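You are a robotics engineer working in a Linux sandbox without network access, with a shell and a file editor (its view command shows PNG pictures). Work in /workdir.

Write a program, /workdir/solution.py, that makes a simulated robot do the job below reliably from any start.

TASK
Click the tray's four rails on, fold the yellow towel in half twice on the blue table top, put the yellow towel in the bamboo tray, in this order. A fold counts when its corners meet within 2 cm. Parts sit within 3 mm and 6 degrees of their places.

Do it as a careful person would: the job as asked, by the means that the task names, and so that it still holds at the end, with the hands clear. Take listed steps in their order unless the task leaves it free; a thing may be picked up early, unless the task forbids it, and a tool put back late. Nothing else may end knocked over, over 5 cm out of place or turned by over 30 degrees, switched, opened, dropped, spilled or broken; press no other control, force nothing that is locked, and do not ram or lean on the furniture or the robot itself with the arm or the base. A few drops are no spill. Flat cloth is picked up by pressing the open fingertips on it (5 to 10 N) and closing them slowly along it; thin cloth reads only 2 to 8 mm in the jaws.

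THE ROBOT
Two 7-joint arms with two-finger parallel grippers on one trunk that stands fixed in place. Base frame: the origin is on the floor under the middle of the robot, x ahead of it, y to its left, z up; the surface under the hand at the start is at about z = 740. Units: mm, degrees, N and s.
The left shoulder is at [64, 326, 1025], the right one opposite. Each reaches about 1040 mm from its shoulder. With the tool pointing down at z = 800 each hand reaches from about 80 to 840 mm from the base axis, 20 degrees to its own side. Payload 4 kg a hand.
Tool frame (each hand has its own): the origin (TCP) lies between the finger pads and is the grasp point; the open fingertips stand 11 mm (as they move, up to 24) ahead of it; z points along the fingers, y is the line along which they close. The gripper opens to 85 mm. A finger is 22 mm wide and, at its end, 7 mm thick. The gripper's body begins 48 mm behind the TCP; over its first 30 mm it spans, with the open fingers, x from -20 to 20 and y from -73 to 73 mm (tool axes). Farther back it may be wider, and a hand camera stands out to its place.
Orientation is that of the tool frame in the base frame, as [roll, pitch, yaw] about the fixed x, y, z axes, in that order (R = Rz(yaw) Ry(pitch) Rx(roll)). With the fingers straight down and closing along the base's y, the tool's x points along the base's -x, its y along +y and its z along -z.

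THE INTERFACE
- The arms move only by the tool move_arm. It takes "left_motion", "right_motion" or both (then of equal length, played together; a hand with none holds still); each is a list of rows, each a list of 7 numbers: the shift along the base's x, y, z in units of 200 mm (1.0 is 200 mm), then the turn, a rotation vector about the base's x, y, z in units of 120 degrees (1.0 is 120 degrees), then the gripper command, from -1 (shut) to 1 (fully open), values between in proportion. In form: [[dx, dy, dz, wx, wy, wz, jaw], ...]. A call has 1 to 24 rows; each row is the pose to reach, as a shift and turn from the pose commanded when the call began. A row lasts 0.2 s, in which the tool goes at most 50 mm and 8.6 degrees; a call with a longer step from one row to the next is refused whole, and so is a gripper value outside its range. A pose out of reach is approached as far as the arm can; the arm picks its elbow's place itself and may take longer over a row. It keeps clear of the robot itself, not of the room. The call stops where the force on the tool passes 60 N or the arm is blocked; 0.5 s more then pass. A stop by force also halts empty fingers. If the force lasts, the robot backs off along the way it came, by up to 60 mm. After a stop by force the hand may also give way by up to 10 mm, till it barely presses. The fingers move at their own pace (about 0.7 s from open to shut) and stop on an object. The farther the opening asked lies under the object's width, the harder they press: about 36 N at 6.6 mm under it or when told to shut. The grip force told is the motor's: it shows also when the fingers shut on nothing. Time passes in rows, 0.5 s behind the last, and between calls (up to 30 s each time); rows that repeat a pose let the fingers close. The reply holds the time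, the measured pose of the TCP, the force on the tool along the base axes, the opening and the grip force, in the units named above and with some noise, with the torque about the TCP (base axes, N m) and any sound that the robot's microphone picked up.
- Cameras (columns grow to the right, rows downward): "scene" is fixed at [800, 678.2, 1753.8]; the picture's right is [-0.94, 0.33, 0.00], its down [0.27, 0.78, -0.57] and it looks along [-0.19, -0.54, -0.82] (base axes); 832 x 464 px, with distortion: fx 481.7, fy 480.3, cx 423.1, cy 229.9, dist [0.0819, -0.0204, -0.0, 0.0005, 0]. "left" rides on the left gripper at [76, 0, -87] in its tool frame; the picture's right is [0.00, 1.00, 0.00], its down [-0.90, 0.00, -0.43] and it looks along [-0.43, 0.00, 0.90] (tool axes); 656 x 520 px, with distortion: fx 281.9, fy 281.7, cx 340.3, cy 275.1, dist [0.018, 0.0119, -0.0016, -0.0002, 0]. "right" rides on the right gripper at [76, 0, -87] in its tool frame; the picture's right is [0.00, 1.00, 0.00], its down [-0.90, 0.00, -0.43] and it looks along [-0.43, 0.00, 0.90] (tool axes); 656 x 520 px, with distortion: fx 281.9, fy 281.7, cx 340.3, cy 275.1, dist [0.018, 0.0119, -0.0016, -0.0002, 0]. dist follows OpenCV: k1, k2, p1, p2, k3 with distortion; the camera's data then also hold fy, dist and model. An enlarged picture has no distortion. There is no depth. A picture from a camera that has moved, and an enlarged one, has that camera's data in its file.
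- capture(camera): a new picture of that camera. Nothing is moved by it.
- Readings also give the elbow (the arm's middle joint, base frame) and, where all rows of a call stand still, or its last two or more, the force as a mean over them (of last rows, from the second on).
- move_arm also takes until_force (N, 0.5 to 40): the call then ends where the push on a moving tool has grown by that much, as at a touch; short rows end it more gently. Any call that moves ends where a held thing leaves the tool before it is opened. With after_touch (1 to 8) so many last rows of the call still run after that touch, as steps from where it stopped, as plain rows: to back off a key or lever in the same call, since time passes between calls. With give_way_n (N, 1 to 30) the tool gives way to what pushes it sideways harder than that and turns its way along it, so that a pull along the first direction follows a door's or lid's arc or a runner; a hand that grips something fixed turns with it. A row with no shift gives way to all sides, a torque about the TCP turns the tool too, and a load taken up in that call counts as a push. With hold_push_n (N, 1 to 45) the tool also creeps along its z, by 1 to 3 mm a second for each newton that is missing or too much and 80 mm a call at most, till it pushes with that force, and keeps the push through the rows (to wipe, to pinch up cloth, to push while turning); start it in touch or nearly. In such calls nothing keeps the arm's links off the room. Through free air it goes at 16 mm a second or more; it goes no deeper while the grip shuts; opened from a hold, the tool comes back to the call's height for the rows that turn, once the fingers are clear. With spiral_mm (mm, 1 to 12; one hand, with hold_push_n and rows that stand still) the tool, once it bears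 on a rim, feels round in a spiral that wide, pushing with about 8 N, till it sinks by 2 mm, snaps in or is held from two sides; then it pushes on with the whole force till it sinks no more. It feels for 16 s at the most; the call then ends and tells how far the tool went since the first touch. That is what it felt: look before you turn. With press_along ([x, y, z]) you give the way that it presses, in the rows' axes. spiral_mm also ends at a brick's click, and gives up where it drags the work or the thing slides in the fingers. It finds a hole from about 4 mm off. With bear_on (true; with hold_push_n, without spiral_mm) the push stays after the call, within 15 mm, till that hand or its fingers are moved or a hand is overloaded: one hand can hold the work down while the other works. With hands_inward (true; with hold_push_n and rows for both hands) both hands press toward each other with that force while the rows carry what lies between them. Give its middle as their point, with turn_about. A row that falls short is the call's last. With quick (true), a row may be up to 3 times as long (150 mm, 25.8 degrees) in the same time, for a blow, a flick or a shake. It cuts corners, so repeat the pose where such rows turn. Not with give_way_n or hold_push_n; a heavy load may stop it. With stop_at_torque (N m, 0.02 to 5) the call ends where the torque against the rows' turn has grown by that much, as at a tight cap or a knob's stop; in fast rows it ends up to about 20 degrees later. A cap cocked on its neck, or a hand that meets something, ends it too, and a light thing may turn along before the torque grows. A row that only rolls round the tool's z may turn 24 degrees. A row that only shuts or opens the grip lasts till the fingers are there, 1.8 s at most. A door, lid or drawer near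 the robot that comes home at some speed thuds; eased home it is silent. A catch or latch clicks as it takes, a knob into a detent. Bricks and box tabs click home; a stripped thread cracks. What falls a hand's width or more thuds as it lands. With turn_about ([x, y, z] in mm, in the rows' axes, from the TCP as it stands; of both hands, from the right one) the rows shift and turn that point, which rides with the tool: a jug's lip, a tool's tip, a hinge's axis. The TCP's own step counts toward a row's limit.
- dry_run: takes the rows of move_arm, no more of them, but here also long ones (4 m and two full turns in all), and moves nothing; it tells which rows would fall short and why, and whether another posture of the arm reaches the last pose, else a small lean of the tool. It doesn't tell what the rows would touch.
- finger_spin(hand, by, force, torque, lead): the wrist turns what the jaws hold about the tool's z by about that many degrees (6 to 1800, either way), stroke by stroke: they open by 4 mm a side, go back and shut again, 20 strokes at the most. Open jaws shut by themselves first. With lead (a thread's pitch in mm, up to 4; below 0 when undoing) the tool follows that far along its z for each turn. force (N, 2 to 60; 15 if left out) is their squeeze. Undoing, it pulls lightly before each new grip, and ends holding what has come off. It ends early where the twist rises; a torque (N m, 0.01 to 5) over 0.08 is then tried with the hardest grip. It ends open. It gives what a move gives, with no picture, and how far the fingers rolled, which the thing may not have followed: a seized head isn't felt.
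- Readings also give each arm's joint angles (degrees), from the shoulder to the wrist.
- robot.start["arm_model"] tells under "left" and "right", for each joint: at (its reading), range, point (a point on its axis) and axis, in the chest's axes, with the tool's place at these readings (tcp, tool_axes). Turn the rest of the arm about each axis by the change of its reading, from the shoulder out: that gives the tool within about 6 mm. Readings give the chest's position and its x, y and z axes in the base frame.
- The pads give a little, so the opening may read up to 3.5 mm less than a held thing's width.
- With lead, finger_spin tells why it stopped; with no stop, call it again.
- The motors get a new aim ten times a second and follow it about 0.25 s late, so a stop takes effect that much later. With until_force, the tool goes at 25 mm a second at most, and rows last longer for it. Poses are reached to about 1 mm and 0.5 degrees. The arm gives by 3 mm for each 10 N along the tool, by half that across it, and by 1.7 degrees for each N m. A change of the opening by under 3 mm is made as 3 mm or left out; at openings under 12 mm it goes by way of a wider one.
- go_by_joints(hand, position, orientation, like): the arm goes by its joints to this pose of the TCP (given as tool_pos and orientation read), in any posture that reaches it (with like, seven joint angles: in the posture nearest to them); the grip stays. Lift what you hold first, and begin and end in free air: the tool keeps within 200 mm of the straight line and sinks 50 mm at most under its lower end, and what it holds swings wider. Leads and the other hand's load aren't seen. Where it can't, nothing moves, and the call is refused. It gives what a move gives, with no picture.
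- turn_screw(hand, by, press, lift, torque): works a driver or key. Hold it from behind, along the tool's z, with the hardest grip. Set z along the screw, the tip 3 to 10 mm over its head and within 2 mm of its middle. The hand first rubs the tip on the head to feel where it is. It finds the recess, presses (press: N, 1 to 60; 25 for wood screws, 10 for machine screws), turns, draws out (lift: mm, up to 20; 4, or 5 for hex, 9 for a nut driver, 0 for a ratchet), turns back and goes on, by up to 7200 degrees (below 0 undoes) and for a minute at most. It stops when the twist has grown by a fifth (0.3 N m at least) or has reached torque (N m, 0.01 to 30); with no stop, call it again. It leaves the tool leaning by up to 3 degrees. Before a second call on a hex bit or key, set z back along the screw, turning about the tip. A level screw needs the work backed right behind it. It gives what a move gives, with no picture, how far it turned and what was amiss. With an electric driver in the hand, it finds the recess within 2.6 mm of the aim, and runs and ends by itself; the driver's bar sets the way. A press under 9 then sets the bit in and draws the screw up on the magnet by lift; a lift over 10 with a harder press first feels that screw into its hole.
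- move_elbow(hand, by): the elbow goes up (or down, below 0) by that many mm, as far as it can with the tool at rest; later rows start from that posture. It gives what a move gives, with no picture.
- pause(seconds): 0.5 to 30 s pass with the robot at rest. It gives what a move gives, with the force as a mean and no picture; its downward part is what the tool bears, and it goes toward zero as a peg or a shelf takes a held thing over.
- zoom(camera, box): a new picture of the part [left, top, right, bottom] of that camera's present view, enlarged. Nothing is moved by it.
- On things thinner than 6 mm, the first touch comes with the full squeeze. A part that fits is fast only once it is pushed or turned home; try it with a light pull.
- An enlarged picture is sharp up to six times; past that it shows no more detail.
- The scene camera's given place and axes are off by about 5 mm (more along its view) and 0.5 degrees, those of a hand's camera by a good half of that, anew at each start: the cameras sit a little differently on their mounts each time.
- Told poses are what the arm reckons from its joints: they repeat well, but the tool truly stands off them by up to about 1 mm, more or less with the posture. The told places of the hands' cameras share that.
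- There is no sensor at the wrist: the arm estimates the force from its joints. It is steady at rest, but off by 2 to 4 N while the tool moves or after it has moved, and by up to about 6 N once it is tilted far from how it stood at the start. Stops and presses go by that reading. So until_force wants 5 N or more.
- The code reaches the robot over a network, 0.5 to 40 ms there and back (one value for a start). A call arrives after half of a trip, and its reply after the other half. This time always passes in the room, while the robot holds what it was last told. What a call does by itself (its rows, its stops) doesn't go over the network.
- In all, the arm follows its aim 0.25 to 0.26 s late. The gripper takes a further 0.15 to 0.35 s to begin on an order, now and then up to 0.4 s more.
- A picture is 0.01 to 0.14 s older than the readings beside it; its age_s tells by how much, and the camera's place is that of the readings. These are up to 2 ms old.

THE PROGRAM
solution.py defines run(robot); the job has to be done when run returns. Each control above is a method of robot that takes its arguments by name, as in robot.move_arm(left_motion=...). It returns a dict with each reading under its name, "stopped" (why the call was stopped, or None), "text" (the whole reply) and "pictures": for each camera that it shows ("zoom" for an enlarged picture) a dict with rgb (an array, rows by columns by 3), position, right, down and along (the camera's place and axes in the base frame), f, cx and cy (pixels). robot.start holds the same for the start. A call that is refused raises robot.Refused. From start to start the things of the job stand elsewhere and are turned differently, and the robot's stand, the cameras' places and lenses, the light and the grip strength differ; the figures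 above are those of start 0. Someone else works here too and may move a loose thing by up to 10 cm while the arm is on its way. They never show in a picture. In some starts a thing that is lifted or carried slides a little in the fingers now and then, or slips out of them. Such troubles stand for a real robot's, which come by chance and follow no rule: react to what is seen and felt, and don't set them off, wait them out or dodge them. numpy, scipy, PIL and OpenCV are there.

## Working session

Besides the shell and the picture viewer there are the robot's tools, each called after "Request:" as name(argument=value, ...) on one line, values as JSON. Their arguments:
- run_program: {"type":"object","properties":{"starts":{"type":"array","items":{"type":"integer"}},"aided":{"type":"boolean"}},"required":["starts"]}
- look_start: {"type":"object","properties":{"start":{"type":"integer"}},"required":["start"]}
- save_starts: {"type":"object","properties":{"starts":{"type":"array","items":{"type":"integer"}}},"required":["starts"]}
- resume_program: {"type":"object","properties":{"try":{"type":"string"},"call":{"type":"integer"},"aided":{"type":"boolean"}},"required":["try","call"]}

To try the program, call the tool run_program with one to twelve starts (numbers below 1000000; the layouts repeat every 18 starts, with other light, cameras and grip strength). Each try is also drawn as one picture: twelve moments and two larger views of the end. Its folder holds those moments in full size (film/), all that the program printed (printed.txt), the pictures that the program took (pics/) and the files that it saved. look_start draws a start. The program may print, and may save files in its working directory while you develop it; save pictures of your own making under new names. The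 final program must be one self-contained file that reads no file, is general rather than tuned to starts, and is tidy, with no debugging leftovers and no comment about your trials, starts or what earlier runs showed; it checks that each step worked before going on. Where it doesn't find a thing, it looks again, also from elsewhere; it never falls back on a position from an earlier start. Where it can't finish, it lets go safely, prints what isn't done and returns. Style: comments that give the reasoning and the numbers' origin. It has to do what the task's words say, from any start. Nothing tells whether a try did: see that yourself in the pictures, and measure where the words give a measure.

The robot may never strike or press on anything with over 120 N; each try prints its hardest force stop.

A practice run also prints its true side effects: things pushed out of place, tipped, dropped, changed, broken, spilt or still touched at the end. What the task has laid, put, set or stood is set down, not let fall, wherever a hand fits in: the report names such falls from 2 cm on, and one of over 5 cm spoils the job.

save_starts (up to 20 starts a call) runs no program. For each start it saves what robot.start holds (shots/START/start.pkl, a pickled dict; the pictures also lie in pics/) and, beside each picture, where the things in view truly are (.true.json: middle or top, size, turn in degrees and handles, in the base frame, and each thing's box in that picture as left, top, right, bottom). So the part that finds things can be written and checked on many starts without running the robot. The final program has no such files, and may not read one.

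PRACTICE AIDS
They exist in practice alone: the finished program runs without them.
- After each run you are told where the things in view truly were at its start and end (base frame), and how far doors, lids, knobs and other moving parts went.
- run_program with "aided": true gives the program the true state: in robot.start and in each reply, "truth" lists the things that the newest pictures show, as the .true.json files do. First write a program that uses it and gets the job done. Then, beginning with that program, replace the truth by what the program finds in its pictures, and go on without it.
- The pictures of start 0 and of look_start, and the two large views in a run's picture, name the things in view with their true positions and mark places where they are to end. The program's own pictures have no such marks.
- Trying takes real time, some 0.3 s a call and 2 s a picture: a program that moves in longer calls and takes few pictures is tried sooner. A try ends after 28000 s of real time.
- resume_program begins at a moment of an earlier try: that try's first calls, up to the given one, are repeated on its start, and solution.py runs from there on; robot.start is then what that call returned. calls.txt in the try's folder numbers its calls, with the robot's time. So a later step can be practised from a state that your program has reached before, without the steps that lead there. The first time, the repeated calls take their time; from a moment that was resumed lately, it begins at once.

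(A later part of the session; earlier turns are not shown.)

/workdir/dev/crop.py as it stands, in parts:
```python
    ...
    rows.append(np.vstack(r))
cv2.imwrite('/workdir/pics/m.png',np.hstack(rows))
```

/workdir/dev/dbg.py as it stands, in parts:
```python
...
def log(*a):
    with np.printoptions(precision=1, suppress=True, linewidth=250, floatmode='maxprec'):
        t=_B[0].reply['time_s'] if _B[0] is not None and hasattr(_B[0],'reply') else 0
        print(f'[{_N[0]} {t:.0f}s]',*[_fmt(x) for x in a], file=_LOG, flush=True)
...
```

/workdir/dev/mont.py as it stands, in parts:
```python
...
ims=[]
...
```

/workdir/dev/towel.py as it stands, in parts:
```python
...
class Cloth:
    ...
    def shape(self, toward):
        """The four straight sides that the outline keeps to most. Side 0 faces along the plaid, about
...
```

Request:
run_program(starts=[84,85,86,87,88,89,90,91,92,93,94,95], aided=true)

```text
start 84: the program ran to its end; ended at 526 s after 414 calls; force stops 0; side effects: none; picture: runs/067_start84/film.png
truly, at the start (base frame, mm): bamboo tray middle [557.0, -399.0, 758.0], turned 103.0 degrees; long tray rail middle [626.0, 284.0, 753.0], turned -67.0 degrees; long tray rail middle [563.0, 366.0, 747.0], turned 90.0 degrees; short tray rail middle [606.0, 68.0, 747.0], turned -179.0 degrees; short tray rail middle [468.0, 121.0, 747.0], turned -110.0 degrees; yellow towel middle [626.0, -103.0, 759.0], its own corners [[580.0, 7.0, 741.0], [550.0, -140.0, 741.0], [728.0, -201.0, 741.0], [721.0, -1.0, 741.0]], 22% lying open; blue table top top [621.0, -115.0, 740.0], turned 90.0 degrees; bamboo tray top [557.0, -399.0, 748.0], turned -77.0 degrees; cutlery divider middle [461.0, 460.0, 795.0], turned -90.0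 degrees; cutlery holder middle [558.0, 460.0, 784.0], turned -90.0 degrees; cutlery divider middle [425.0, 460.0, 795.0], turned -90.0 degrees; divider packing middle [443.0, 460.0, 752.0], turned -90.0 degrees; drain bung middle [363.0, 460.0, 751.0], turned -90.0 degrees; glass prong middle [535.0, 545.0, 801.0], turned -90.0 degrees; glass prong middle [491.0, 545.0, 801.0], turned -90.0 degrees; glass prong middle [579.0, 545.0, 801.0], turned -90.0 degrees
truly, at the end (base frame, mm): bamboo tray middle [450.0, -298.0, 758.0], turned 176.0 degrees; long tray rail middle [344.0, -290.0, 779.0], turned -4.0 degrees; long tray rail middle [556.0, -305.0, 779.0], turned 176.0 degrees; short tray rail middle [461.0, -155.0, 779.0], turned -4.0 degrees; short tray rail middle [439.0, -440.0, 779.0], turned -4.0 degrees; yellow towel middle [436.0, -288.0, 759.0], its own corners [[488.0, -408.0, 752.0], [492.0, -393.0, 754.0], [483.0, -374.0, 749.0], [449.0, -378.0, 749.0]], 23% lying open; blue table top top [621.0, -115.0, 740.0], turned 90.0 degrees; bamboo tray top [450.0, -298.0, 748.0], turned -4.0 degrees; cutlery divider middle [425.0, 460.0, 795.0], turned -90.0 degrees; cutlery divider middle [461.0, 460.0, 795.0], turned -90.0 degrees; glass prong middle [447.0, 545.0, 801.0], turned -90.0 degrees; drain bung middle [363.0, 460.0, 751.0], turned -90.0 degrees; divider packing middle [443.0, 460.0, 752.0], turned -90.0 degrees; glass prong middle [491.0, 545.0, 801.0], turned -90.0 degrees; cutlery holder middle [558.0, 460.0, 784.0], turned -90.0 degrees; glass prong middle [535.0, 545.0, 801.0], turned -90.0 degrees

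start 85: the program ran to its end; ended at 671 s after 538 calls; force stops 0; side effects: none; picture: runs/067_start85/film.png
truly, at the start (base frame, mm): bamboo tray middle [532.0, -330.0, 758.0], turned -119.0 degrees; long tray rail middle [451.0, 317.0, 753.0], turned -79.0 degrees; long tray rail middle [489.0, 421.0, 747.0], turned -76.0 degrees; short tray rail middle [467.0, 174.0, 747.0], turned -77.0 degrees; short tray rail middle [358.0, 92.0, 747.0], turned -113.0 degrees; yellow towel middle [519.0, -41.0, 760.0], its own corners [[458.0, 59.0, 741.0], [455.0, -84.0, 741.0], [633.0, -103.0, 741.0], [579.0, 87.0, 741.0]], 22% lying open; blue table top top [571.0, -65.0, 740.0], turned 90.0 degrees; bamboo tray top [532.0, -330.0, 748.0], turned 61.0 degrees; cutlery holder middle [508.0, 510.0, 784.0], turned -90.0 degrees; cutlery divider middle [411.0, 510.0, 795.0], turned -90.0 degrees; cutlery divider middle [375.0, 510.0, 795.0], turned -90.0 degrees; divider packing middle [393.0, 510.0, 752.0], turned -90.0 degrees
truly, at the end (base frame, mm): bamboo tray middle [533.0, -363.0, 758.0], turned -118.0 degrees; long tray rail middle [583.0, -270.0, 779.0], turned -118.0 degrees; long tray rail middle [483.0, -457.0, 779.0], turned 62.0 degrees; short tray rail middle [406.0, -296.0, 779.0], turned 62.0 degrees; short tray rail middle [659.0, -430.0, 779.0], turned 62.0 degrees; yellow towel middle [551.0, 162.0, 741.0], its own corners [[390.0, 390.0, 741.0], [401.0, -65.0, 741.0], [710.0, -63.0, 741.0], [706.0, 389.0, 741.0]], 99% lying open; bamboo tray top [533.0, -363.0, 748.0], turned 62.0 degrees; cutlery holder middle [508.0, 510.0, 784.0], turned -90.0 degrees; glass prong middle [529.0, 595.0, 801.0], turned -90.0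 degrees; glass prong middle [485.0, 595.0, 801.0], turned -90.0 degrees; cutlery divider middle [411.0, 510.0, 795.0], turned -90.0 degrees; prong packing middle [463.0, 595.0, 753.0], turned -90.0 degrees; divider packing middle [393.0, 510.0, 752.0], turned -90.0 degrees; cutlery divider middle [375.0, 510.0, 795.0], turned -90.0 degrees; drain bung middle [313.0, 510.0, 751.0], turned -90.0 degrees; drainer leaflet middle [706.0, 810.0, 873.0], turned -90.0 degrees

start 86: the program ran to its end; ended at 1183 s after 903 calls; force stops 0; side effects: none; picture: runs/067_start86/film.png
truly, at the start (base frame, mm): bamboo tray middle [529.0, -338.0, 758.0], turned 18.0 degrees; long tray rail middle [498.0, 481.0, 747.0], turned -86.0 degrees; long tray rail middle [644.0, 414.0, 747.0], turned -94.0 degrees; short tray rail middle [606.0, 290.0, 747.0], turned 129.0 degrees; short tray rail middle [439.0, 240.0, 747.0], turned -58.0 degrees; yellow towel middle [669.0, 74.0, 759.0], its own corners [[587.0, 170.0, 741.0], [620.0, 22.0, 741.0], [789.0, 18.0, 745.0], [742.0, 176.0, 761.0]], 22% lying open; blue table top top [670.0, 35.0, 740.0], turned 90.0 degrees; bamboo tray top [529.0, -338.0, 748.0], turned -162.0 degrees; cutlery divider middle [475.0, 610.0, 795.0], turned -90.0 degrees; cutlery divider middle [511.0, 610.0, 795.0], turned -90.0 degrees
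truly, at the end (base frame, mm): bamboo tray middle [490.0, -293.0, 758.0], turned -1.0 degrees; long tray rail middle [384.0, -291.0, 779.0], turned -1.0 degrees; long tray rail middle [596.0, -295.0, 779.0], turned -1.0 degrees; short tray rail middle [492.0, -150.0, 779.0], turned -1.0 degrees; short tray rail middle [487.0, -436.0, 779.0], turned -1.0 degrees; yellow towel middle [579.0, -25.0, 744.0], its own corners [[674.0, -138.0, 744.0], [705.0, -108.0, 741.0], [656.0, -113.0, 741.0], [640.0, -116.0, 741.0]], 32% lying open; blue table top top [670.0, 35.0, 740.0], turned 90.0 degrees; bamboo tray top [490.0, -293.0, 748.0], turned 179.0 degrees; cutlery holder middle [608.0, 610.0, 784.0], turned -90.0 degrees; cutlery divider middle [511.0, 610.0, 795.0], turned -90.0 degrees; divider packing middle [493.0, 610.0, 752.0], turned -90.0 degrees; cutlery divider middle [475.0, 610.0, 795.0], turned -90.0 degrees; glass prong middle [585.0, 695.0, 801.0], turned -90.0 degrees; glass prong middle [541.0, 695.0, 801.0], turned -90.0 degrees; prong packing middle [563.0, 695.0, 753.0], turned -90.0 degrees; drain bung middle [413.0, 610.0, 751.0], turned -90.0 degrees
Trying again, because the jaws missed the rail
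Trying again, because stopped in row 2 (right hand): the arm was blocked (hand on the other arm)

start 87: the program ran to its end; ended at 841 s after 637 calls; force stops 0; side effects: none; picture: runs/067_start87/film.png
truly, at the start (base frame, mm): bamboo tray middle [524.0, -247.0, 758.0], turned 92.0 degrees; long tray rail middle [506.0, 391.0, 747.0], turned -102.0 degrees; long tray rail middle [583.0, 234.0, 747.0], turned -113.0 degrees; short tray rail middle [299.0, 360.0, 747.0], turned -133.0 degrees; short tray rail middle [311.0, 122.0, 747.0], turned 54.0 degrees; yellow towel middle [469.0, 9.0, 760.0], its own corners [[408.0, 109.0, 741.0], [405.0, -34.0, 741.0], [583.0, -53.0, 741.0], [529.0, 137.0, 741.0]], 22% lying open; blue table top top [520.0, -15.0, 740.0], turned 90.0 degrees; bamboo tray top [524.0, -247.0, 748.0], turned -88.0 degrees; cutlery holder middle [458.0, 560.0, 784.0], turned -90.0 degrees; cutlery divider middle [361.0, 560.0, 795.0], turned -90.0 degrees; cutlery divider middle [325.0, 560.0, 795.0], turned -90.0 degrees; divider packing middle [343.0, 560.0, 752.0], turned -90.0 degrees
truly, at the end (base frame, mm): bamboo tray middle [457.0, -290.0, 758.0], turned 177.0 degrees; long tray rail middle [563.0, -296.0, 779.0], turned 177.0 degrees; long tray rail middle [351.0, -285.0, 779.0], turned 177.0 degrees; short tray rail middle [449.0, -433.0, 779.0], turned 177.0 degrees; short tray rail middle [465.0, -148.0, 779.0], turned 177.0 degrees; yellow towel middle [445.0, -293.0, 758.0], its own corners [[493.0, -412.0, 749.0], [488.0, -412.0, 752.0], [489.0, -403.0, 749.0], [465.0, -398.0, 749.0]], 21% lying open; blue table top top [520.0, -15.0, 740.0], turned 90.0 degrees; bamboo tray top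 [457.0, -290.0, 748.0], turned -3.0 degrees; cutlery divider middle [361.0, 560.0, 795.0], turned -90.0 degrees; cutlery divider middle [325.0, 560.0, 795.0], turned -90.0 degrees; divider packing middle [343.0, 560.0, 752.0], turned -90.0 degrees; glass prong middle [391.0, 645.0, 801.0], turned -90.0 degrees; glass prong middle [347.0, 645.0, 801.0], turned -90.0 degrees; drain bung middle [263.0, 560.0, 751.0], turned -90.0 degrees; prong packing middle [413.0, 645.0, 753.0], turned -90.0 degrees
Trying again, because stopped in row 3 (left hand): the held thing left the tool
Trying again, because stopped in row 11 (right hand): the held thing left the tool
Trying again, because stopped in row 9 (left hand): the held thing left the tool

start 88: the program ran to its end; ended at 684 s after 507 calls; force stops 0; side effects: none; picture: runs/067_start88/film.png
truly, at the start (base frame, mm): bamboo tray middle [559.0, -289.0, 758.0], turned -170.0 degrees; long tray rail middle [569.0, 462.0, 747.0], turned 51.0 degrees; long tray rail middle [594.0, 332.0, 747.0], turned -82.0 degrees; short tray rail middle [625.0, 254.0, 747.0], turned -175.0 degrees; short tray rail middle [521.0, 112.0, 747.0], turned -116.0 degrees; yellow towel middle [729.0, -12.0, 759.0], its own corners [[663.0, 98.0, 741.0], [650.0, -60.0, 741.0], [835.0, -84.0, 744.0], [811.0, 103.0, 741.0]], 25% lying open; blue table top top [721.0, -15.0, 740.0], turned 90.0 degrees; bamboo tray top [559.0, -289.0, 748.0], turned 10.0 degrees; cutlery divider middle [525.0, 560.0, 795.0], turned -90.0 degrees; cutlery divider middle [561.0, 560.0, 795.0], turned -90.0 degrees; divider packing middle [543.0, 560.0, 752.0], turned -90.0 degrees; drain bung middle [463.0, 560.0, 751.0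], turned -90.0 degrees; cutlery holder middle [658.0, 560.0, 784.0], turned -90.0 degrees; glass prong middle [547.0, 645.0, 801.0], turned -90.0 degrees; glass prong middle [591.0, 645.0, 801.0], turned -90.0 degrees; glass prong middle [635.0, 645.0, 801.0], turned -90.0 degrees
truly, at the end (base frame, mm): bamboo tray middle [558.0, -359.0, 758.0], turned -168.0 degrees; long tray rail middle [454.0, -382.0, 779.0], turned 12.0 degrees; long tray rail middle [661.0, -336.0, 779.0], turned 12.0 degrees; short tray rail middle [527.0, -219.0, 779.0], turned 12.0 degrees; short tray rail middle [588.0, -499.0, 779.0], turned 12.0 degrees; yellow towel middle [588.0, 67.0, 741.0], its own corners [[431.0, 294.0, 741.0], [431.0, -159.0, 741.0], [744.0, -159.0, 742.0], [746.0, 292.0, 741.0]], 98% lying open; blue table top top [721.0, -15.0, 740.0], turned 90.0 degrees; bamboo tray top [558.0, -359.0, 748.0], turned 12.0 degrees; cutlery holder middle [658.0, 560.0, 784.0], turned -90.0 degrees; cutlery divider middle [561.0, 560.0, 795.0], turned -90.0 degrees; divider packing middle [543.0, 560.0, 752.0], turned -90.0 degrees; cutlery divider middle [525.0, 560.0, 795.0], turned -90.0 degrees; glass prong middle [679.0, 645.0, 801.0], turned -90.0 degrees; glass prong middle [635.0, 645.0, 801.0], turned -90.0 degrees; glass prong middle [591.0, 645.0, 801.0], turned -90.0 degrees; prong packing middle [613.0, 645.0, 753.0], turned -90.0 degrees

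start 89: the program ran to its end; ended at 698 s after 539 calls; force stops 1, the hardest at 69 N; side effects: none; picture: runs/067_start89/film.png
truly, at the start (base frame, mm): bamboo tray middle [598.0, -316.0, 758.0], turned 92.0 degrees; long tray rail middle [381.0, 124.0, 747.0], turned 102.0 degrees; long tray rail middle [365.0, 356.0, 747.0], turned -120.0 degrees; short tray rail middle [432.0, 240.0, 753.0], turned -1.0 degrees; short tray rail middle [639.0, 174.0, 747.0], turned -108.0 degrees; yellow towel middle [519.0, -41.0, 760.0], its own corners [[458.0, 59.0, 741.0], [455.0, -84.0, 741.0], [633.0, -103.0, 741.0], [579.0, 87.0, 741.0]], 22% lying open; blue table top top [571.0, -65.0, 740.0], turned 90.0 degrees; bamboo tray top [598.0, -316.0, 748.0], turned -88.0 degrees; cutlery holder middle [508.0, 510.0, 784.0], turned -90.0 degrees; cutlery divider middle [411.0, 510.0, 795.0], turned -90.0 degrees; cutlery divider middle [375.0, 510.0, 795.0], turned -90.0 degrees; divider packing middle [393.0, 510.0, 752.0], turned -90.0 degrees; drain bung middle [313.0, 510.0, 751.0], turned -90.0 degrees; glass prong middle [485.0, 595.0, 801.0], turned -90.0 degrees
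truly, at the end (base frame, mm): bamboo tray middle [451.0, -294.0, 758.0], turned 179.0 degrees; long tray rail middle [557.0, -295.0, 779.0], turned 179.0 degrees; long tray rail middle [345.0, -292.0, 779.0], turned 179.0 degrees; short tray rail middle [449.0, -437.0, 779.0], turned -1.0 degrees; short tray rail middle [453.0, -151.0, 779.0], turned -1.0 degrees; yellow towel middle [431.0, -297.0, 758.0], its own corners [[479.0, -413.0, 753.0], [463.0, -422.0, 751.0], [475.0, -409.0, 750.0], [470.0, -397.0, 749.0]], 22% lying open; blue table top top [571.0, -65.0, 740.0], turned 90.0 degrees; bamboo tray top [451.0, -294.0, 748.0], turned -1.0 degrees; cutlery holder middle [508.0, 510.0, 784.0], turned -90.0 degrees; glass prong middle [485.0, 595.0, 801.0], turned -90.0 degrees; glass prong middle [529.0, 595.0, 801.0], turned -90.0 degrees; prong packing middle [463.0, 595.0, 753.0], turned -90.0 degrees; hoop rail middle [273.0, 684.0, 751.0], turned -91.0 degrees
Trying again, because stopped in row 3 (left hand): the held thing left the tool
Trying again, because stopped in row 3 (left hand): the held thing left the tool
Trying again, because stopped in row 6 (left hand): the held thing left the tool
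Trying again, because stopped in row 14 (left hand): the force on the tool passed its limit at 69 N (the readings are from after the stop) (hand on the other arm)

start 90: the program ran to its end; ended at 1159 s after 845 calls; force stops 0; side effects: none; picture: runs/067_start90/film.png
truly, at the start (base frame, mm): bamboo tray middle [610.0, -247.0, 758.0], turned 133.0 degrees; long tray rail middle [459.0, 405.0, 747.0], turned 127.0 degrees; long tray rail middle [460.0, 184.0, 747.0], turned -9.0 degrees; short tray rail middle [704.0, 421.0, 747.0], turned 152.0 degrees; short tray rail middle [584.0, 247.0, 747.0], turned -49.0 degrees; yellow towel middle [619.0, 59.0, 760.0], its own corners [[558.0, 159.0, 741.0], [555.0, 16.0, 741.0], [733.0, -3.0, 741.0], [679.0, 187.0, 741.0]], 22% lying open; blue table top top [670.0, 35.0, 740.0], turned 90.0 degrees; bamboo tray top [610.0, -247.0, 748.0], turned -47.0 degrees; cutlery divider middle [475.0, 610.0, 795.0], turned -90.0 degrees; cutlery divider middle [511.0, 610.0, 795.0], turned -90.0 degrees
truly, at the end (base frame, mm): bamboo tray middle [484.0, -291.0, 758.0], turned 179.0 degrees; long tray rail middle [378.0, -288.0, 779.0], turned 179.0 degrees; long tray rail middle [590.0, -293.0, 779.0], turned 179.0 degrees; short tray rail middle [481.0, -434.0, 779.0], turned -1.0 degrees; short tray rail middle [487.0, -148.0, 779.0], turned -1.0 degrees; yellow towel middle [474.0, 226.0, 745.0], its own corners [[391.0, 157.0, 743.0], [615.0, 171.0, 748.0], [608.0, 83.0, 741.0], [468.0, 105.0, 749.0]], 39% lying open; blue table top top [670.0, 35.0, 740.0], turned 90.0 degrees; bamboo tray top [484.0, -291.0, 748.0], turned -1.0 degrees; cutlery holder middle [608.0, 610.0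, 784.0], turned -90.0 degrees; cutlery divider middle [511.0, 610.0, 795.0], turned -90.0 degrees; divider packing middle [493.0, 610.0, 752.0], turned -90.0 degrees; cutlery divider middle [475.0, 610.0, 795.0], turned -90.0 degrees; glass prong middle [629.0, 695.0, 801.0], turned -90.0 degrees; prong packing middle [563.0, 695.0, 753.0], turned -90.0 degrees; drain bung middle [413.0, 610.0, 751.0], turned -90.0 degrees; glass prong middle [497.0, 695.0, 801.0], turned -90.0 degrees

start 91: the program ran to its end; ended at 575 s after 444 calls; force stops 0; side effects: none; picture: runs/067_start91/film.png
truly, at the start (base frame, mm): bamboo tray middle [570.0, -423.0, 758.0], turned -16.0 degrees; long tray rail middle [526.0, 433.0, 747.0], turned -75.0 degrees; long tray rail middle [464.0, 143.0, 747.0], turned 92.0 degrees; short tray rail middle [420.0, 289.0, 747.0], turned 59.0 degrees; short tray rail middle [595.0, 272.0, 747.0], turned 4.0 degrees; yellow towel middle [569.0, 9.0, 760.0], its own corners [[508.0, 109.0, 741.0], [505.0, -34.0, 741.0], [683.0, -53.0, 741.0], [629.0, 137.0, 741.0]], 22% lying open; blue table top top [620.0, -15.0, 740.0], turned 90.0 degrees; bamboo tray top [570.0, -423.0, 748.0], turned 164.0 degrees; cutlery divider middle [461.0, 560.0, 795.0], turned -90.0 degrees
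truly, at the end (base frame, mm): bamboo tray middle [452.0, -295.0, 758.0], turned -1.0 degrees; long tray rail middle [346.0, -293.0, 779.0], turned 179.0 degrees; long tray rail middle [558.0, -298.0, 779.0], turned 179.0 degrees; short tray rail middle [449.0, -438.0, 779.0], turned -1.0 degrees; short tray rail middle [455.0, -152.0, 779.0], turned -1.0 degrees; yellow towel middle [438.0, -299.0, 756.0], its own corners [[466.0, -414.0, 752.0], [480.0, -412.0, 756.0], [481.0, -409.0, 751.0], [474.0, -406.0, 749.0]], 21% lying open; blue table top top [620.0, -15.0, 740.0], turned 90.0 degrees; bamboo tray top [452.0, -295.0, 748.0], turned 179.0 degrees; cutlery divider middle [425.0, 560.0, 795.0], turned -90.0 degrees; cutlery divider middle [461.0, 560.0, 795.0], turned -90.0 degrees; drain bung middle [363.0, 560.0, 751.0], turned -90.0 degrees; divider packing middle [443.0, 560.0, 752.0], turned -90.0 degrees; cutlery holder middle [558.0, 560.0, 784.0], turned -90.0 degrees; glass prong middle [447.0, 645.0, 801.0], turned -90.0 degrees; glass prong middle [491.0, 645.0, 801.0], turned -90.0 degrees; glass prong middle [535.0, 645.0, 801.0], turned -90.0 degrees
Trying again, because stopped in row 3 (left hand): the held thing left the tool
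Trying again, because a pose was out of reach

start 92: the program ran to its end; ended at 1128 s after 1095 calls; force stops 0; side effects: none; picture: runs/067_start92/film.png
truly, at the start (base frame, mm): bamboo tray middle [658.0, -403.0, 758.0], turned -31.0 degrees; long tray rail middle [519.0, 318.0, 747.0], turned 91.0 degrees; long tray rail middle [629.0, 225.0, 753.0], turned -116.0 degrees; short tray rail middle [720.0, 97.0, 747.0], turned -152.0 degrees; short tray rail middle [451.0, -65.0, 747.0], turned -96.0 degrees; yellow towel middle [657.0, -98.0, 760.0], its own corners [[625.0, 14.0, 741.0], [577.0, -127.0, 749.0], [754.0, -172.0, 742.0], [769.0, -8.0, 751.0]], 21% lying open; bamboo tray top [658.0, -403.0, 748.0], turned 149.0 degrees
truly, at the end (base frame, mm): bamboo tray middle [627.0, -397.0, 758.0], turned -30.0 degrees; long tray rail middle [719.0, -450.0, 779.0], turned 150.0 degrees; long tray rail middle [629.0, 225.0, 753.0], turned -116.0 degrees; short tray rail middle [555.0, -521.0, 779.0], turned -30.0 degrees; short tray rail middle [698.0, -273.0, 779.0], turned -30.0 degrees; yellow towel middle [657.0, -98.0, 760.0], its own corners [[625.0, 14.0, 741.0], [577.0, -127.0, 749.0], [754.0, -172.0, 742.0], [769.0, -8.0, 751.0]], 21% lying open; blue table top top [671.0, -115.0, 740.0], turned 90.0 degrees; bamboo tray top [627.0, -397.0, 748.0], turned 150.0 degrees; cutlery divider middle [475.0, 460.0, 795.0], turned -90.0 degrees; cutlery divider middle [511.0, 460.0, 795.0], turned -90.0 degrees; drain bung middle [413.0, 460.0, 751.0], turned -90.0 degrees; glass prong middle [497.0, 545.0, 801.0], turned -90.0 degrees; divider packing middle [493.0, 460.0, 752.0], turned -90.0 degrees; glass prong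 middle [541.0, 545.0, 801.0], turned -90.0 degrees; glass prong middle [585.0, 545.0, 801.0], turned -90.0 degrees; cutlery holder middle [608.0, 460.0, 784.0], turned -90.0 degrees
Trying again, because stopped in row 3 (left hand): the held thing left the tool
Trying again, because no loose rail was found
Trying again, because no loose rail was found
Trying again, because no loose rail was found
Trying again, because no loose rail was found
Trying again, because no loose rail was found
Trying again, because no loose rail was found
Trying again, because no loose rail was found
Trying again, because no loose rail was found
Trying again, because no loose rail was found
Trying again, because no loose rail was found
Trying again, because no loose rail was found
Trying again, because no loose rail was found
Trying again, because no loose rail was found
Trying again, because no loose rail was found
Trying again, because no loose rail was found
Trying again, because no loose rail was found
Trying again, because no loose rail was found
Trying again, because no loose rail was found
Trying again, because no loose rail was found
Trying again, because no loose rail was found
Trying again, because no loose rail was found
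Trying again, because no loose rail was found
Trying again, because no loose rail was found
Trying again, because no loose rail was found
Trying again, because no loose rail was found
Trying again, because no loose rail was found
Trying again, because no loose rail was found

start 93: the program ran to its end; ended at 662 s after 470 calls; force stops 0; side effects: none; picture: runs/067_start93/film.png
truly, at the start (base frame, mm): bamboo tray middle [583.0, -395.0, 758.0], turned -64.0 degrees; long tray rail middle [475.0, 307.0, 747.0], turned 85.0 degrees; long tray rail middle [472.0, 237.0, 747.0], turned 95.0 degrees; short tray rail middle [566.0, 83.0, 747.0], turned 173.0 degrees; short tray rail middle [612.0, 166.0, 747.0], turned -168.0 degrees; yellow towel middle [569.0, -91.0, 760.0], its own corners [[508.0, 9.0, 741.0], [505.0, -134.0, 741.0], [683.0, -153.0, 741.0], [629.0, 37.0, 741.0]], 22% lying open; blue table top top [621.0, -115.0, 740.0], turned 90.0 degrees; bamboo tray top [583.0, -395.0, 748.0], turned 116.0 degrees; cutlery divider middle [461.0, 460.0, 795.0], turned -90.0 degrees; cutlery divider middle [425.0, 460.0, 795.0], turned -90.0 degrees
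truly, at the end (base frame, mm): bamboo tray middle [449.0, -296.0, 758.0], turned -2.0 degrees; long tray rail middle [555.0, -300.0, 779.0], turned 178.0 degrees; long tray rail middle [343.0, -292.0, 779.0], turned 178.0 degrees; short tray rail middle [455.0, -153.0, 779.0], turned -2.0 degrees; short tray rail middle [444.0, -439.0, 779.0], turned -2.0 degrees; yellow towel middle [434.0, -297.0, 758.0], its own corners [[513.0, -411.0, 749.0], [497.0, -401.0, 750.0], [490.0, -408.0, 749.0], [476.0, -398.0, 749.0]], 24% lying open; blue table top top [621.0, -115.0, 740.0], turned 90.0 degrees; bamboo tray top [449.0, -296.0, 748.0], turned 178.0 degrees; cutlery divider middle [425.0, 460.0, 795.0], turned -90.0 degrees; cutlery divider middle [461.0, 460.0, 795.0], turned -90.0 degrees; glass prong middle [447.0, 545.0, 801.0], turned -90.0 degrees; drain bung middle [363.0, 460.0, 751.0], turned -90.0 degrees; divider packing middle [443.0, 460.0, 752.0], turned -90.0 degrees; glass prong middle [491.0, 545.0, 801.0], turned -90.0 degrees; cutlery holder middle [558.0, 460.0, 784.0], turned -90.0 degrees; glass prong middle [535.0, 545.0, 801.0], turned -90.0 degrees
Trying again, because the rail did not click home
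Trying again, because stopped in row 13 (left hand): the arm was blocked (arm near the other arm)

start 94: the program ran to its end; ended at 603 s after 480 calls; force stops 0; side effects: none; picture: runs/067_start94/film.png
truly, at the start (base frame, mm): bamboo tray middle [512.0, -312.0, 758.0], turned 3.0 degrees; long tray rail middle [483.0, 394.0, 747.0], turned 107.0 degrees; long tray rail middle [533.0, 244.0, 753.0], turned -112.0 degrees; short tray rail middle [371.0, 232.0, 747.0], turned 120.0 degrees; short tray rail middle [347.0, 37.0, 747.0], turned 144.0 degrees; yellow towel middle [583.0, -53.0, 760.0], its own corners [[569.0, 58.0, 741.0], [505.0, -73.0, 746.0], [659.0, -181.0, 741.0], [694.0, 24.0, 748.0]], 21% lying open; blue table top top [571.0, -65.0, 740.0], turned 90.0 degrees; bamboo tray top [512.0, -312.0, 748.0], turned -177.0 degrees
truly, at the end (base frame, mm): bamboo tray middle [454.0, -292.0, 758.0], turned -1.0 degrees; long tray rail middle [560.0, -293.0, 779.0], turned -1.0 degrees; long tray rail middle [348.0, -290.0, 779.0], turned 179.0 degrees; short tray rail middle [456.0, -149.0, 779.0], turned -1.0 degrees; short tray rail middle [452.0, -435.0, 779.0], turned -1.0 degrees; yellow towel middle [440.0, -296.0, 755.0], its own corners [[503.0, -409.0, 751.0], [494.0, -409.0, 750.0], [503.0, -408.0, 749.0], [476.0, -386.0, 750.0]], 23% lying open; blue table top top [571.0, -65.0, 740.0], turned 90.0 degrees; bamboo tray top [454.0, -292.0, 748.0], turned 179.0 degrees; cutlery divider middle [411.0, 510.0, 795.0], turned -90.0 degrees; cutlery divider middle [375.0, 510.0, 795.0], turned -90.0 degrees; cutlery holder middle [508.0, 510.0, 784.0], turned -90.0 degrees; divider packing middle [393.0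, 510.0, 752.0], turned -90.0 degrees; glass prong middle [441.0, 595.0, 801.0], turned -90.0 degrees; drain bung middle [313.0, 510.0, 751.0], turned -90.0 degrees; glass prong middle [485.0, 595.0, 801.0], turned -90.0 degrees; glass prong middle [529.0, 595.0, 801.0], turned -90.0 degrees

start 95: the program ran to its end; ended at 616 s after 469 calls; force stops 0; side effects: none; picture: runs/067_start95/film.png
truly, at the start (base frame, mm): bamboo tray middle [506.0, -350.0, 758.0], turned 103.0 degrees; long tray rail middle [622.0, 274.0, 747.0], turned 29.0 degrees; long tray rail middle [426.0, 283.0, 747.0], turned 95.0 degrees; short tray rail middle [355.0, 33.0, 747.0], turned 132.0 degrees; short tray rail middle [373.0, 180.0, 747.0], turned 45.0 degrees; yellow towel middle [532.0, -32.0, 758.0], its own corners [[454.0, 70.0, 741.0], [464.0, -67.0, 741.0], [639.0, -98.0, 744.0], [579.0, 85.0, 741.0]], 24% lying open; blue table top top [571.0, -65.0, 740.0], turned 90.0 degrees; bamboo tray top [506.0, -350.0, 748.0], turned -77.0 degrees; cutlery holder middle [508.0, 510.0, 784.0], turned -90.0 degrees
truly, at the end (base frame, mm): bamboo tray middle [450.0, -291.0, 758.0], turned 180.0 degrees; long tray rail middle [556.0, -292.0, 779.0], turned 180.0 degrees; long tray rail middle [344.0, -290.0, 779.0], turned 179.0 degrees; short tray rail middle [451.0, -148.0, 779.0], turned 0.0 degrees; short tray rail middle [449.0, -434.0, 779.0], turned 0.0 degrees; yellow towel middle [428.0, -284.0, 757.0], its own corners [[510.0, -388.0, 752.0], [510.0, -379.0, 753.0], [500.0, -390.0, 751.0], [492.0, -381.0, 749.0]], 23% lying open; blue table top top [571.0, -65.0, 740.0], turned 90.0 degrees; bamboo tray top [450.0, -291.0,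 748.0], turned 0.0 degrees; cutlery divider middle [411.0, 510.0, 795.0], turned -90.0 degrees; cutlery divider middle [375.0, 510.0, 795.0], turned -90.0 degrees; cutlery holder middle [508.0, 510.0, 784.0], turned -90.0 degrees; divider packing middle [393.0, 510.0, 752.0], turned -90.0 degrees; glass prong middle [397.0, 595.0, 801.0], turned -90.0 degrees; glass prong middle [441.0, 595.0, 801.0], turned -90.0 degrees; drain bung middle [313.0, 510.0, 751.0], turned -90.0 degrees; glass prong middle [485.0, 595.0, 801.0], turned -90.0 degrees
Trying again, because stopped in row 3 (left hand): the held thing left the tool
```

```bash
cd /workdir; python3 dev/an4.py 067
```

```text
start84  12 {}
   346s] SPREAD [448.1 311.1 451.3 317.3] [3.9 6.4 6.4 6.3] 13.6
  F1 (0.90 0.00)  (-10.0 -9.00) (0.83 0.77)  (6.00 6.00) (0.87 0.77)  (-8.00 -8.00)
     P1 ( -2   4) P2 (-10 -20) [325.3 215.  315.  210.8] [ 4.4  4.4 15.9  4.2] 3.39
  FOLD2  MAX 66  P2t ( 24  62) P1t ( -8  22) P1b ( -1  11)  [161.6 247.7 179.5 228.3] [ 4.7  6.9 17.1 17.1] 13.9 
  STOWED MAX 49  P2t ( -4  34) P1t (-34  -5) P1b (-19  -9)  [239.6 155.2 234.2 137.6] [16.2 22.1 12.6  9. ] [ 439.9
start85  13 {'sl': 0.0, 'sz': 20.0, 'slean': 4.0}
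  FAILED <run_path>.Stuck: the towel would not lie flat
      C,S=spread(A); log('SPREAD',S.lengths,S.faults,S.skew)
start86  14 {}
  !  again, because stopped in row 2 (right hand): the arm was blocked (hand on the other arm)
   512s] SPREAD [452.2 313.3 455.6 313.2] [4.1 3.4 3.8 4.1] 6.97
  F1 (0.90 0.00)  (11.0 -5.00) (0.92 -12.3)  (-6.00 0.00) (0.90 -7.69)  (-3.00 -1.00)
     P1 ( -3  16) P2 ( 11   3) [323.5 229.7 322.1 225.6] [ 5.4 12.2 12.2  5.4] 5.89
  FOLD2  MAX 24  P2t (  3  17) P1t (-12  19) P1b ( -7   9)  [158.  236.2 179.4 239.6] [12.8 23.9 23.9 12.8] 13.2 
  !      raise Mishap("the towel has been moved") <run_path>.Mishap: the towel has been moved 
  FAILED <run_path>.Stuck: the towel would not lie flat
      C,S=spread(A); log('SPREAD',S.lengths,S.faults,S.skew)
start87  15 {'sl': 0.0, 'sz': 20.0, 'slean': 4.0}
   656s] SPREAD [441.4 313.9 447.3 316.5] [5.1 3.6 7.5 6.7] 8.78
  F1 (0.90 0.00)  (17.0 -1.00) (0.96 -13.8)  (-10.0 -6.00) (0.90 -10.8)  (4.00 2.00)
     P1 ( -3   6) P2 ( 15   6) [321.7 232.4 325.1 223.3] [5.9 8.2 8.2 5.9] 11.7
  FOLD2  MAX 21  P2t (  5  20) P1t ( -8  14) P1b ( -4   6)  [146.  237.9 181.8 238.5] [4.  9.6 9.6 8.7] 4.94 
  STOWED MAX 31  P2t (  5  24) P1t ( -9  -4) P1b ( -9   1)  [216.1 123.4 219.6 107.3] [18.  14.2 10.6  8.2] [ 444. 
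start88  16 {}
  FAILED <run_path>.Stuck: the towel would not lie flat
      C,S=spread(A); log('SPREAD',S.lengths,S.faults,S.skew)
start89  17 {'sl': 0.0, 'sz': 20.0, 'slean': 4.0}
  ! ol passed its limit at 69 N (the readings are from after the stop) (hand on the other arm)
   521s] SPREAD [450.2 310.3 456.4 317.6] [5.6 5.6 5.1 4.9] 0.93
  F1 (0.90 0.00)  (3.00 3.00)
     P1 ( -1   6) P2 (  9  -2) [324.5 228.  317.2 228.5] [4.3 3.8 3.8 4.3] 0.22
  FOLD2  MAX 12  P2t (  7  10) P1t ( 12   0) P1b (  1   5)  [150.2 241.1 171.8 226.2] [12.7 12.7 12.   5.1] 8.27 
  STOWED MAX 26  P2t ( 12   5) P1t ( -4  -4) P1b (-13  12)  [234.9 156.7 230.3 120.8] [22.9 22.9  5.6 14.2] [ 438.8
start90  0 {}
   431s] SPREAD [456.5 307.8 444.7 317.5] [5.4 5.4 8.6 5.3] 1.02
  F1 (0.90 0.00)  (3.00 7.00) (0.94 3.08)  (3.00 -2.00)
     P1 ( 18   6) P2 (  2   3) [326.9 222.1 320.5 214.5] [2.9 4.7 2.8 3.2] 3.30
  FOLD2  MAX 23  P2t (-10  13) P1t (-17  17) P1b (-11   8)  [154.  242.9 178.1 234.6] [ 3.5 21.9 21.9 11.5] 4.44 
  !      raise Mishap("the towel has been moved") <run_path>.Mishap: the towel has been moved 
  FAILED <run_path>.Stuck: the towel would not lie flat
      C,S=spread(A); log('SPREAD',S.lengths,S.faults,S.skew)
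start91  1 {'sl': 0.0, 'sz': 20.0, 'slean': 4.0}
  ! [221 303s] PRINT Trying again, because a pose was out of reach
   410s] SPREAD [452.6 314.8 447.2 313.8] [4.5 3.7 3.5 4.5] 6.19
  F1 (0.90 0.00)  (2.00 -10.0) (0.87 -9.23)  (-2.00 3.00)
     P1 ( 14   5) P2 ( 18   5) [323.4 228.9 322.  216.1] [ 5.3 10.7 10.7  4.6] 6.08
  FOLD2  MAX 13  P2t (  1  13) P1t ( -8   7) P1b (  0   0)  [157.2 233.7 174.3 231.1] [3.  3.3 9.8 9.8] 7.79 
  STOWED MAX 16  P2t (  3   7) P1t ( -5  15) P1b ( -3   1)  [227.2 157.9 233.6 105.7] [20.5 20.5 12.3  9.4] [ 446.2
start92 
  FAILED <run_path>.Stuck: not all rails went on
start93  3 {'sl': 0.0, 'sz': 20.0, 'slean': 4.0}
  ! again, because stopped in row 13 (left hand): the arm was blocked (arm near the other arm)
   495s] SPREAD [437.4 313.3 450.  309.3] [2.7 2.9 4.1 4.1] 10.3
  F1 (0.90 0.00)  (3.00 -5.00) (0.89 -6.15)  (-3.00 3.00)
     P1 ( -4   0) P2 (  6  -1) [323.  226.2 315.7 228.1] [6.4 3.  3.8 6.4] 4.81
  FOLD2  MAX 18  P2t ( -1  18) P1t ( -4   7) P1b ( -1   4)  [155.1 235.6 174.2 230.4] [2.6 3.7 7.1 7.1] 6.86 
  STOWED MAX 39  P2t ( 10  14) P1t ( -3 -23) P1b (  7  -7)  [213.  151.  229.6 163.1] [23.5 11.4 11.4  7.5] [ 438.4
start94  4 {}
   438s] SPREAD [452.  313.1 451.8 309.7] [4.5 4.5 3.  3.8] 1.34
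  F1 (0.90 0.00)  (6.00 4.00) (0.94 -1.54)  (-1.00 1.00)
     P1 ( 12   4) P2 ( 26  -6) [319.8 228.5 319.2 216.6] [ 4.6 10.  10.   4.2] 4.34
  FOLD2  MAX 24  P2t ( 14  20) P1t (  2   6) P1b (  5   1)  [159.5 234.5 167.  227.7] [4.6 4.6 4.7 4.7] 5.71 
  STOWED MAX 35  P2t ( 22  27) P1t ( -1   0) P1b ( -1   9)  [222.7 143.5 227.9 143.2] [10.9  3.7  4.  10.8] [ 439.3
start95  5 {'sl': 0.0, 'sz': 20.0, 'slean': 4.0}
   433s] SPREAD [437.8 312.5 458.3 318.2] [3.7 7.7 7.7 4.8] 15.0
  F1 (0.90 0.00)  (5.00 1.00) (0.92 -3.08)  (0.00 4.00) (0.94 0.00)  (0.00 3.00)
     P1 ( -1   3) P2 ( 10   2) [325.7 228.5 319.7 227.7] [4.3 5.3 5.3 4.3] 6.35
  FOLD2  MAX 16  P2t ( 10  12) P1t (  1  10) P1b (  2   3)  [159.2 237.  176.1 231. ] [3.7 8.9 8.9 4. ] 0.86 
  STOWED MAX 20  P2t (  9   8) P1t (  2 -10) P1b ( 11 -10)  [226.  142.9 250.  144.6] [ 4.2 22.8 22.8 11.3] [ 428.7
```

```bash
cd /workdir; cat dev/mont.py; F=""; for s in 84 86 87 89 90 91 93 94 95; do for n in $(grep -B1 "SPREAD\|FOLD1\|FOLD2\|STOWED" runs/067_start$s/log.txt | grep "see" | sed 's/^\[\([0-9]*\) .*/\1/' | head -4); do F="$F runs/067_start$s/c$n.png"; done; done; echo $F | tr ' ' '\n' | wc -l; python3 - <<'EOF'
import re,cv2,numpy as np
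rows=[]
for s in (84,86,87,89,90,91,93,94,95):
    L=open(f'/workdir/runs/067_start{s}/log.txt').read().split('\n'); ims=[]
    for tag,half in (('FOLD1',150),('FOLD2',120),('STOWED',120)):
        i=[k for k,l in enumerate(L) if tag in l]
        if i:
            n=int(L[i[0]].split()[0][1:]); im=cv2.imread(f'/workdir/runs/067_start{s}/c{n:03d}.png'); h,w=im.shape[:2]
            im=im[h//2-120:h//2+120,w//2-half:w//2+half].copy(); cv2.putText(im,f'{s}',(2,14),0,.5,(255,255,255),1)
        else: im=np.zeros((240,2*half,3),np.uint8)
        ims.append(im)
    rows.append(np.hstack(ims))
rows.append(rows[0]*0)
cv2.imwrite('/workdir/pics/m.png',np.hstack([np.vstack(rows[:5]),np.vstack(rows[5:])]))
EOF
```

```text
import sys,cv2,numpy as np,os
# usage: mont.py out cols width files...
out=sys.argv[1]; cols=int(sys.argv[2]); W=int(sys.argv[3]); fs=sys.argv[4:]
ims=[]
for f in fs:
    im=cv2.imread(f); h=int(im.shape[0]*W/im.shape[1]); im=cv2.resize(im,(W,h),interpolation=cv2.INTER_AREA if W<im.shape[1] else cv2.INTER_CUBIC)
    cv2.putText(im,os.path.basename(f)[:-4],(4,14),0,0.45,(0,0,255),1); ims.append(im)
rows=[]
for i in range(0,len(ims),cols):
    r=ims[i:i+cols]; H=max(x.shape[0] for x in r)
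    r=[np.pad(x,((0,H-x.shape[0]),(0,0),(0,0))) for x in r]+[np.zeros((H,W,3),np.uint8)]*(cols-len(r))
    rows.append(np.hstack(r))
cv2.imwrite(out,np.vstack(rows))
34
```

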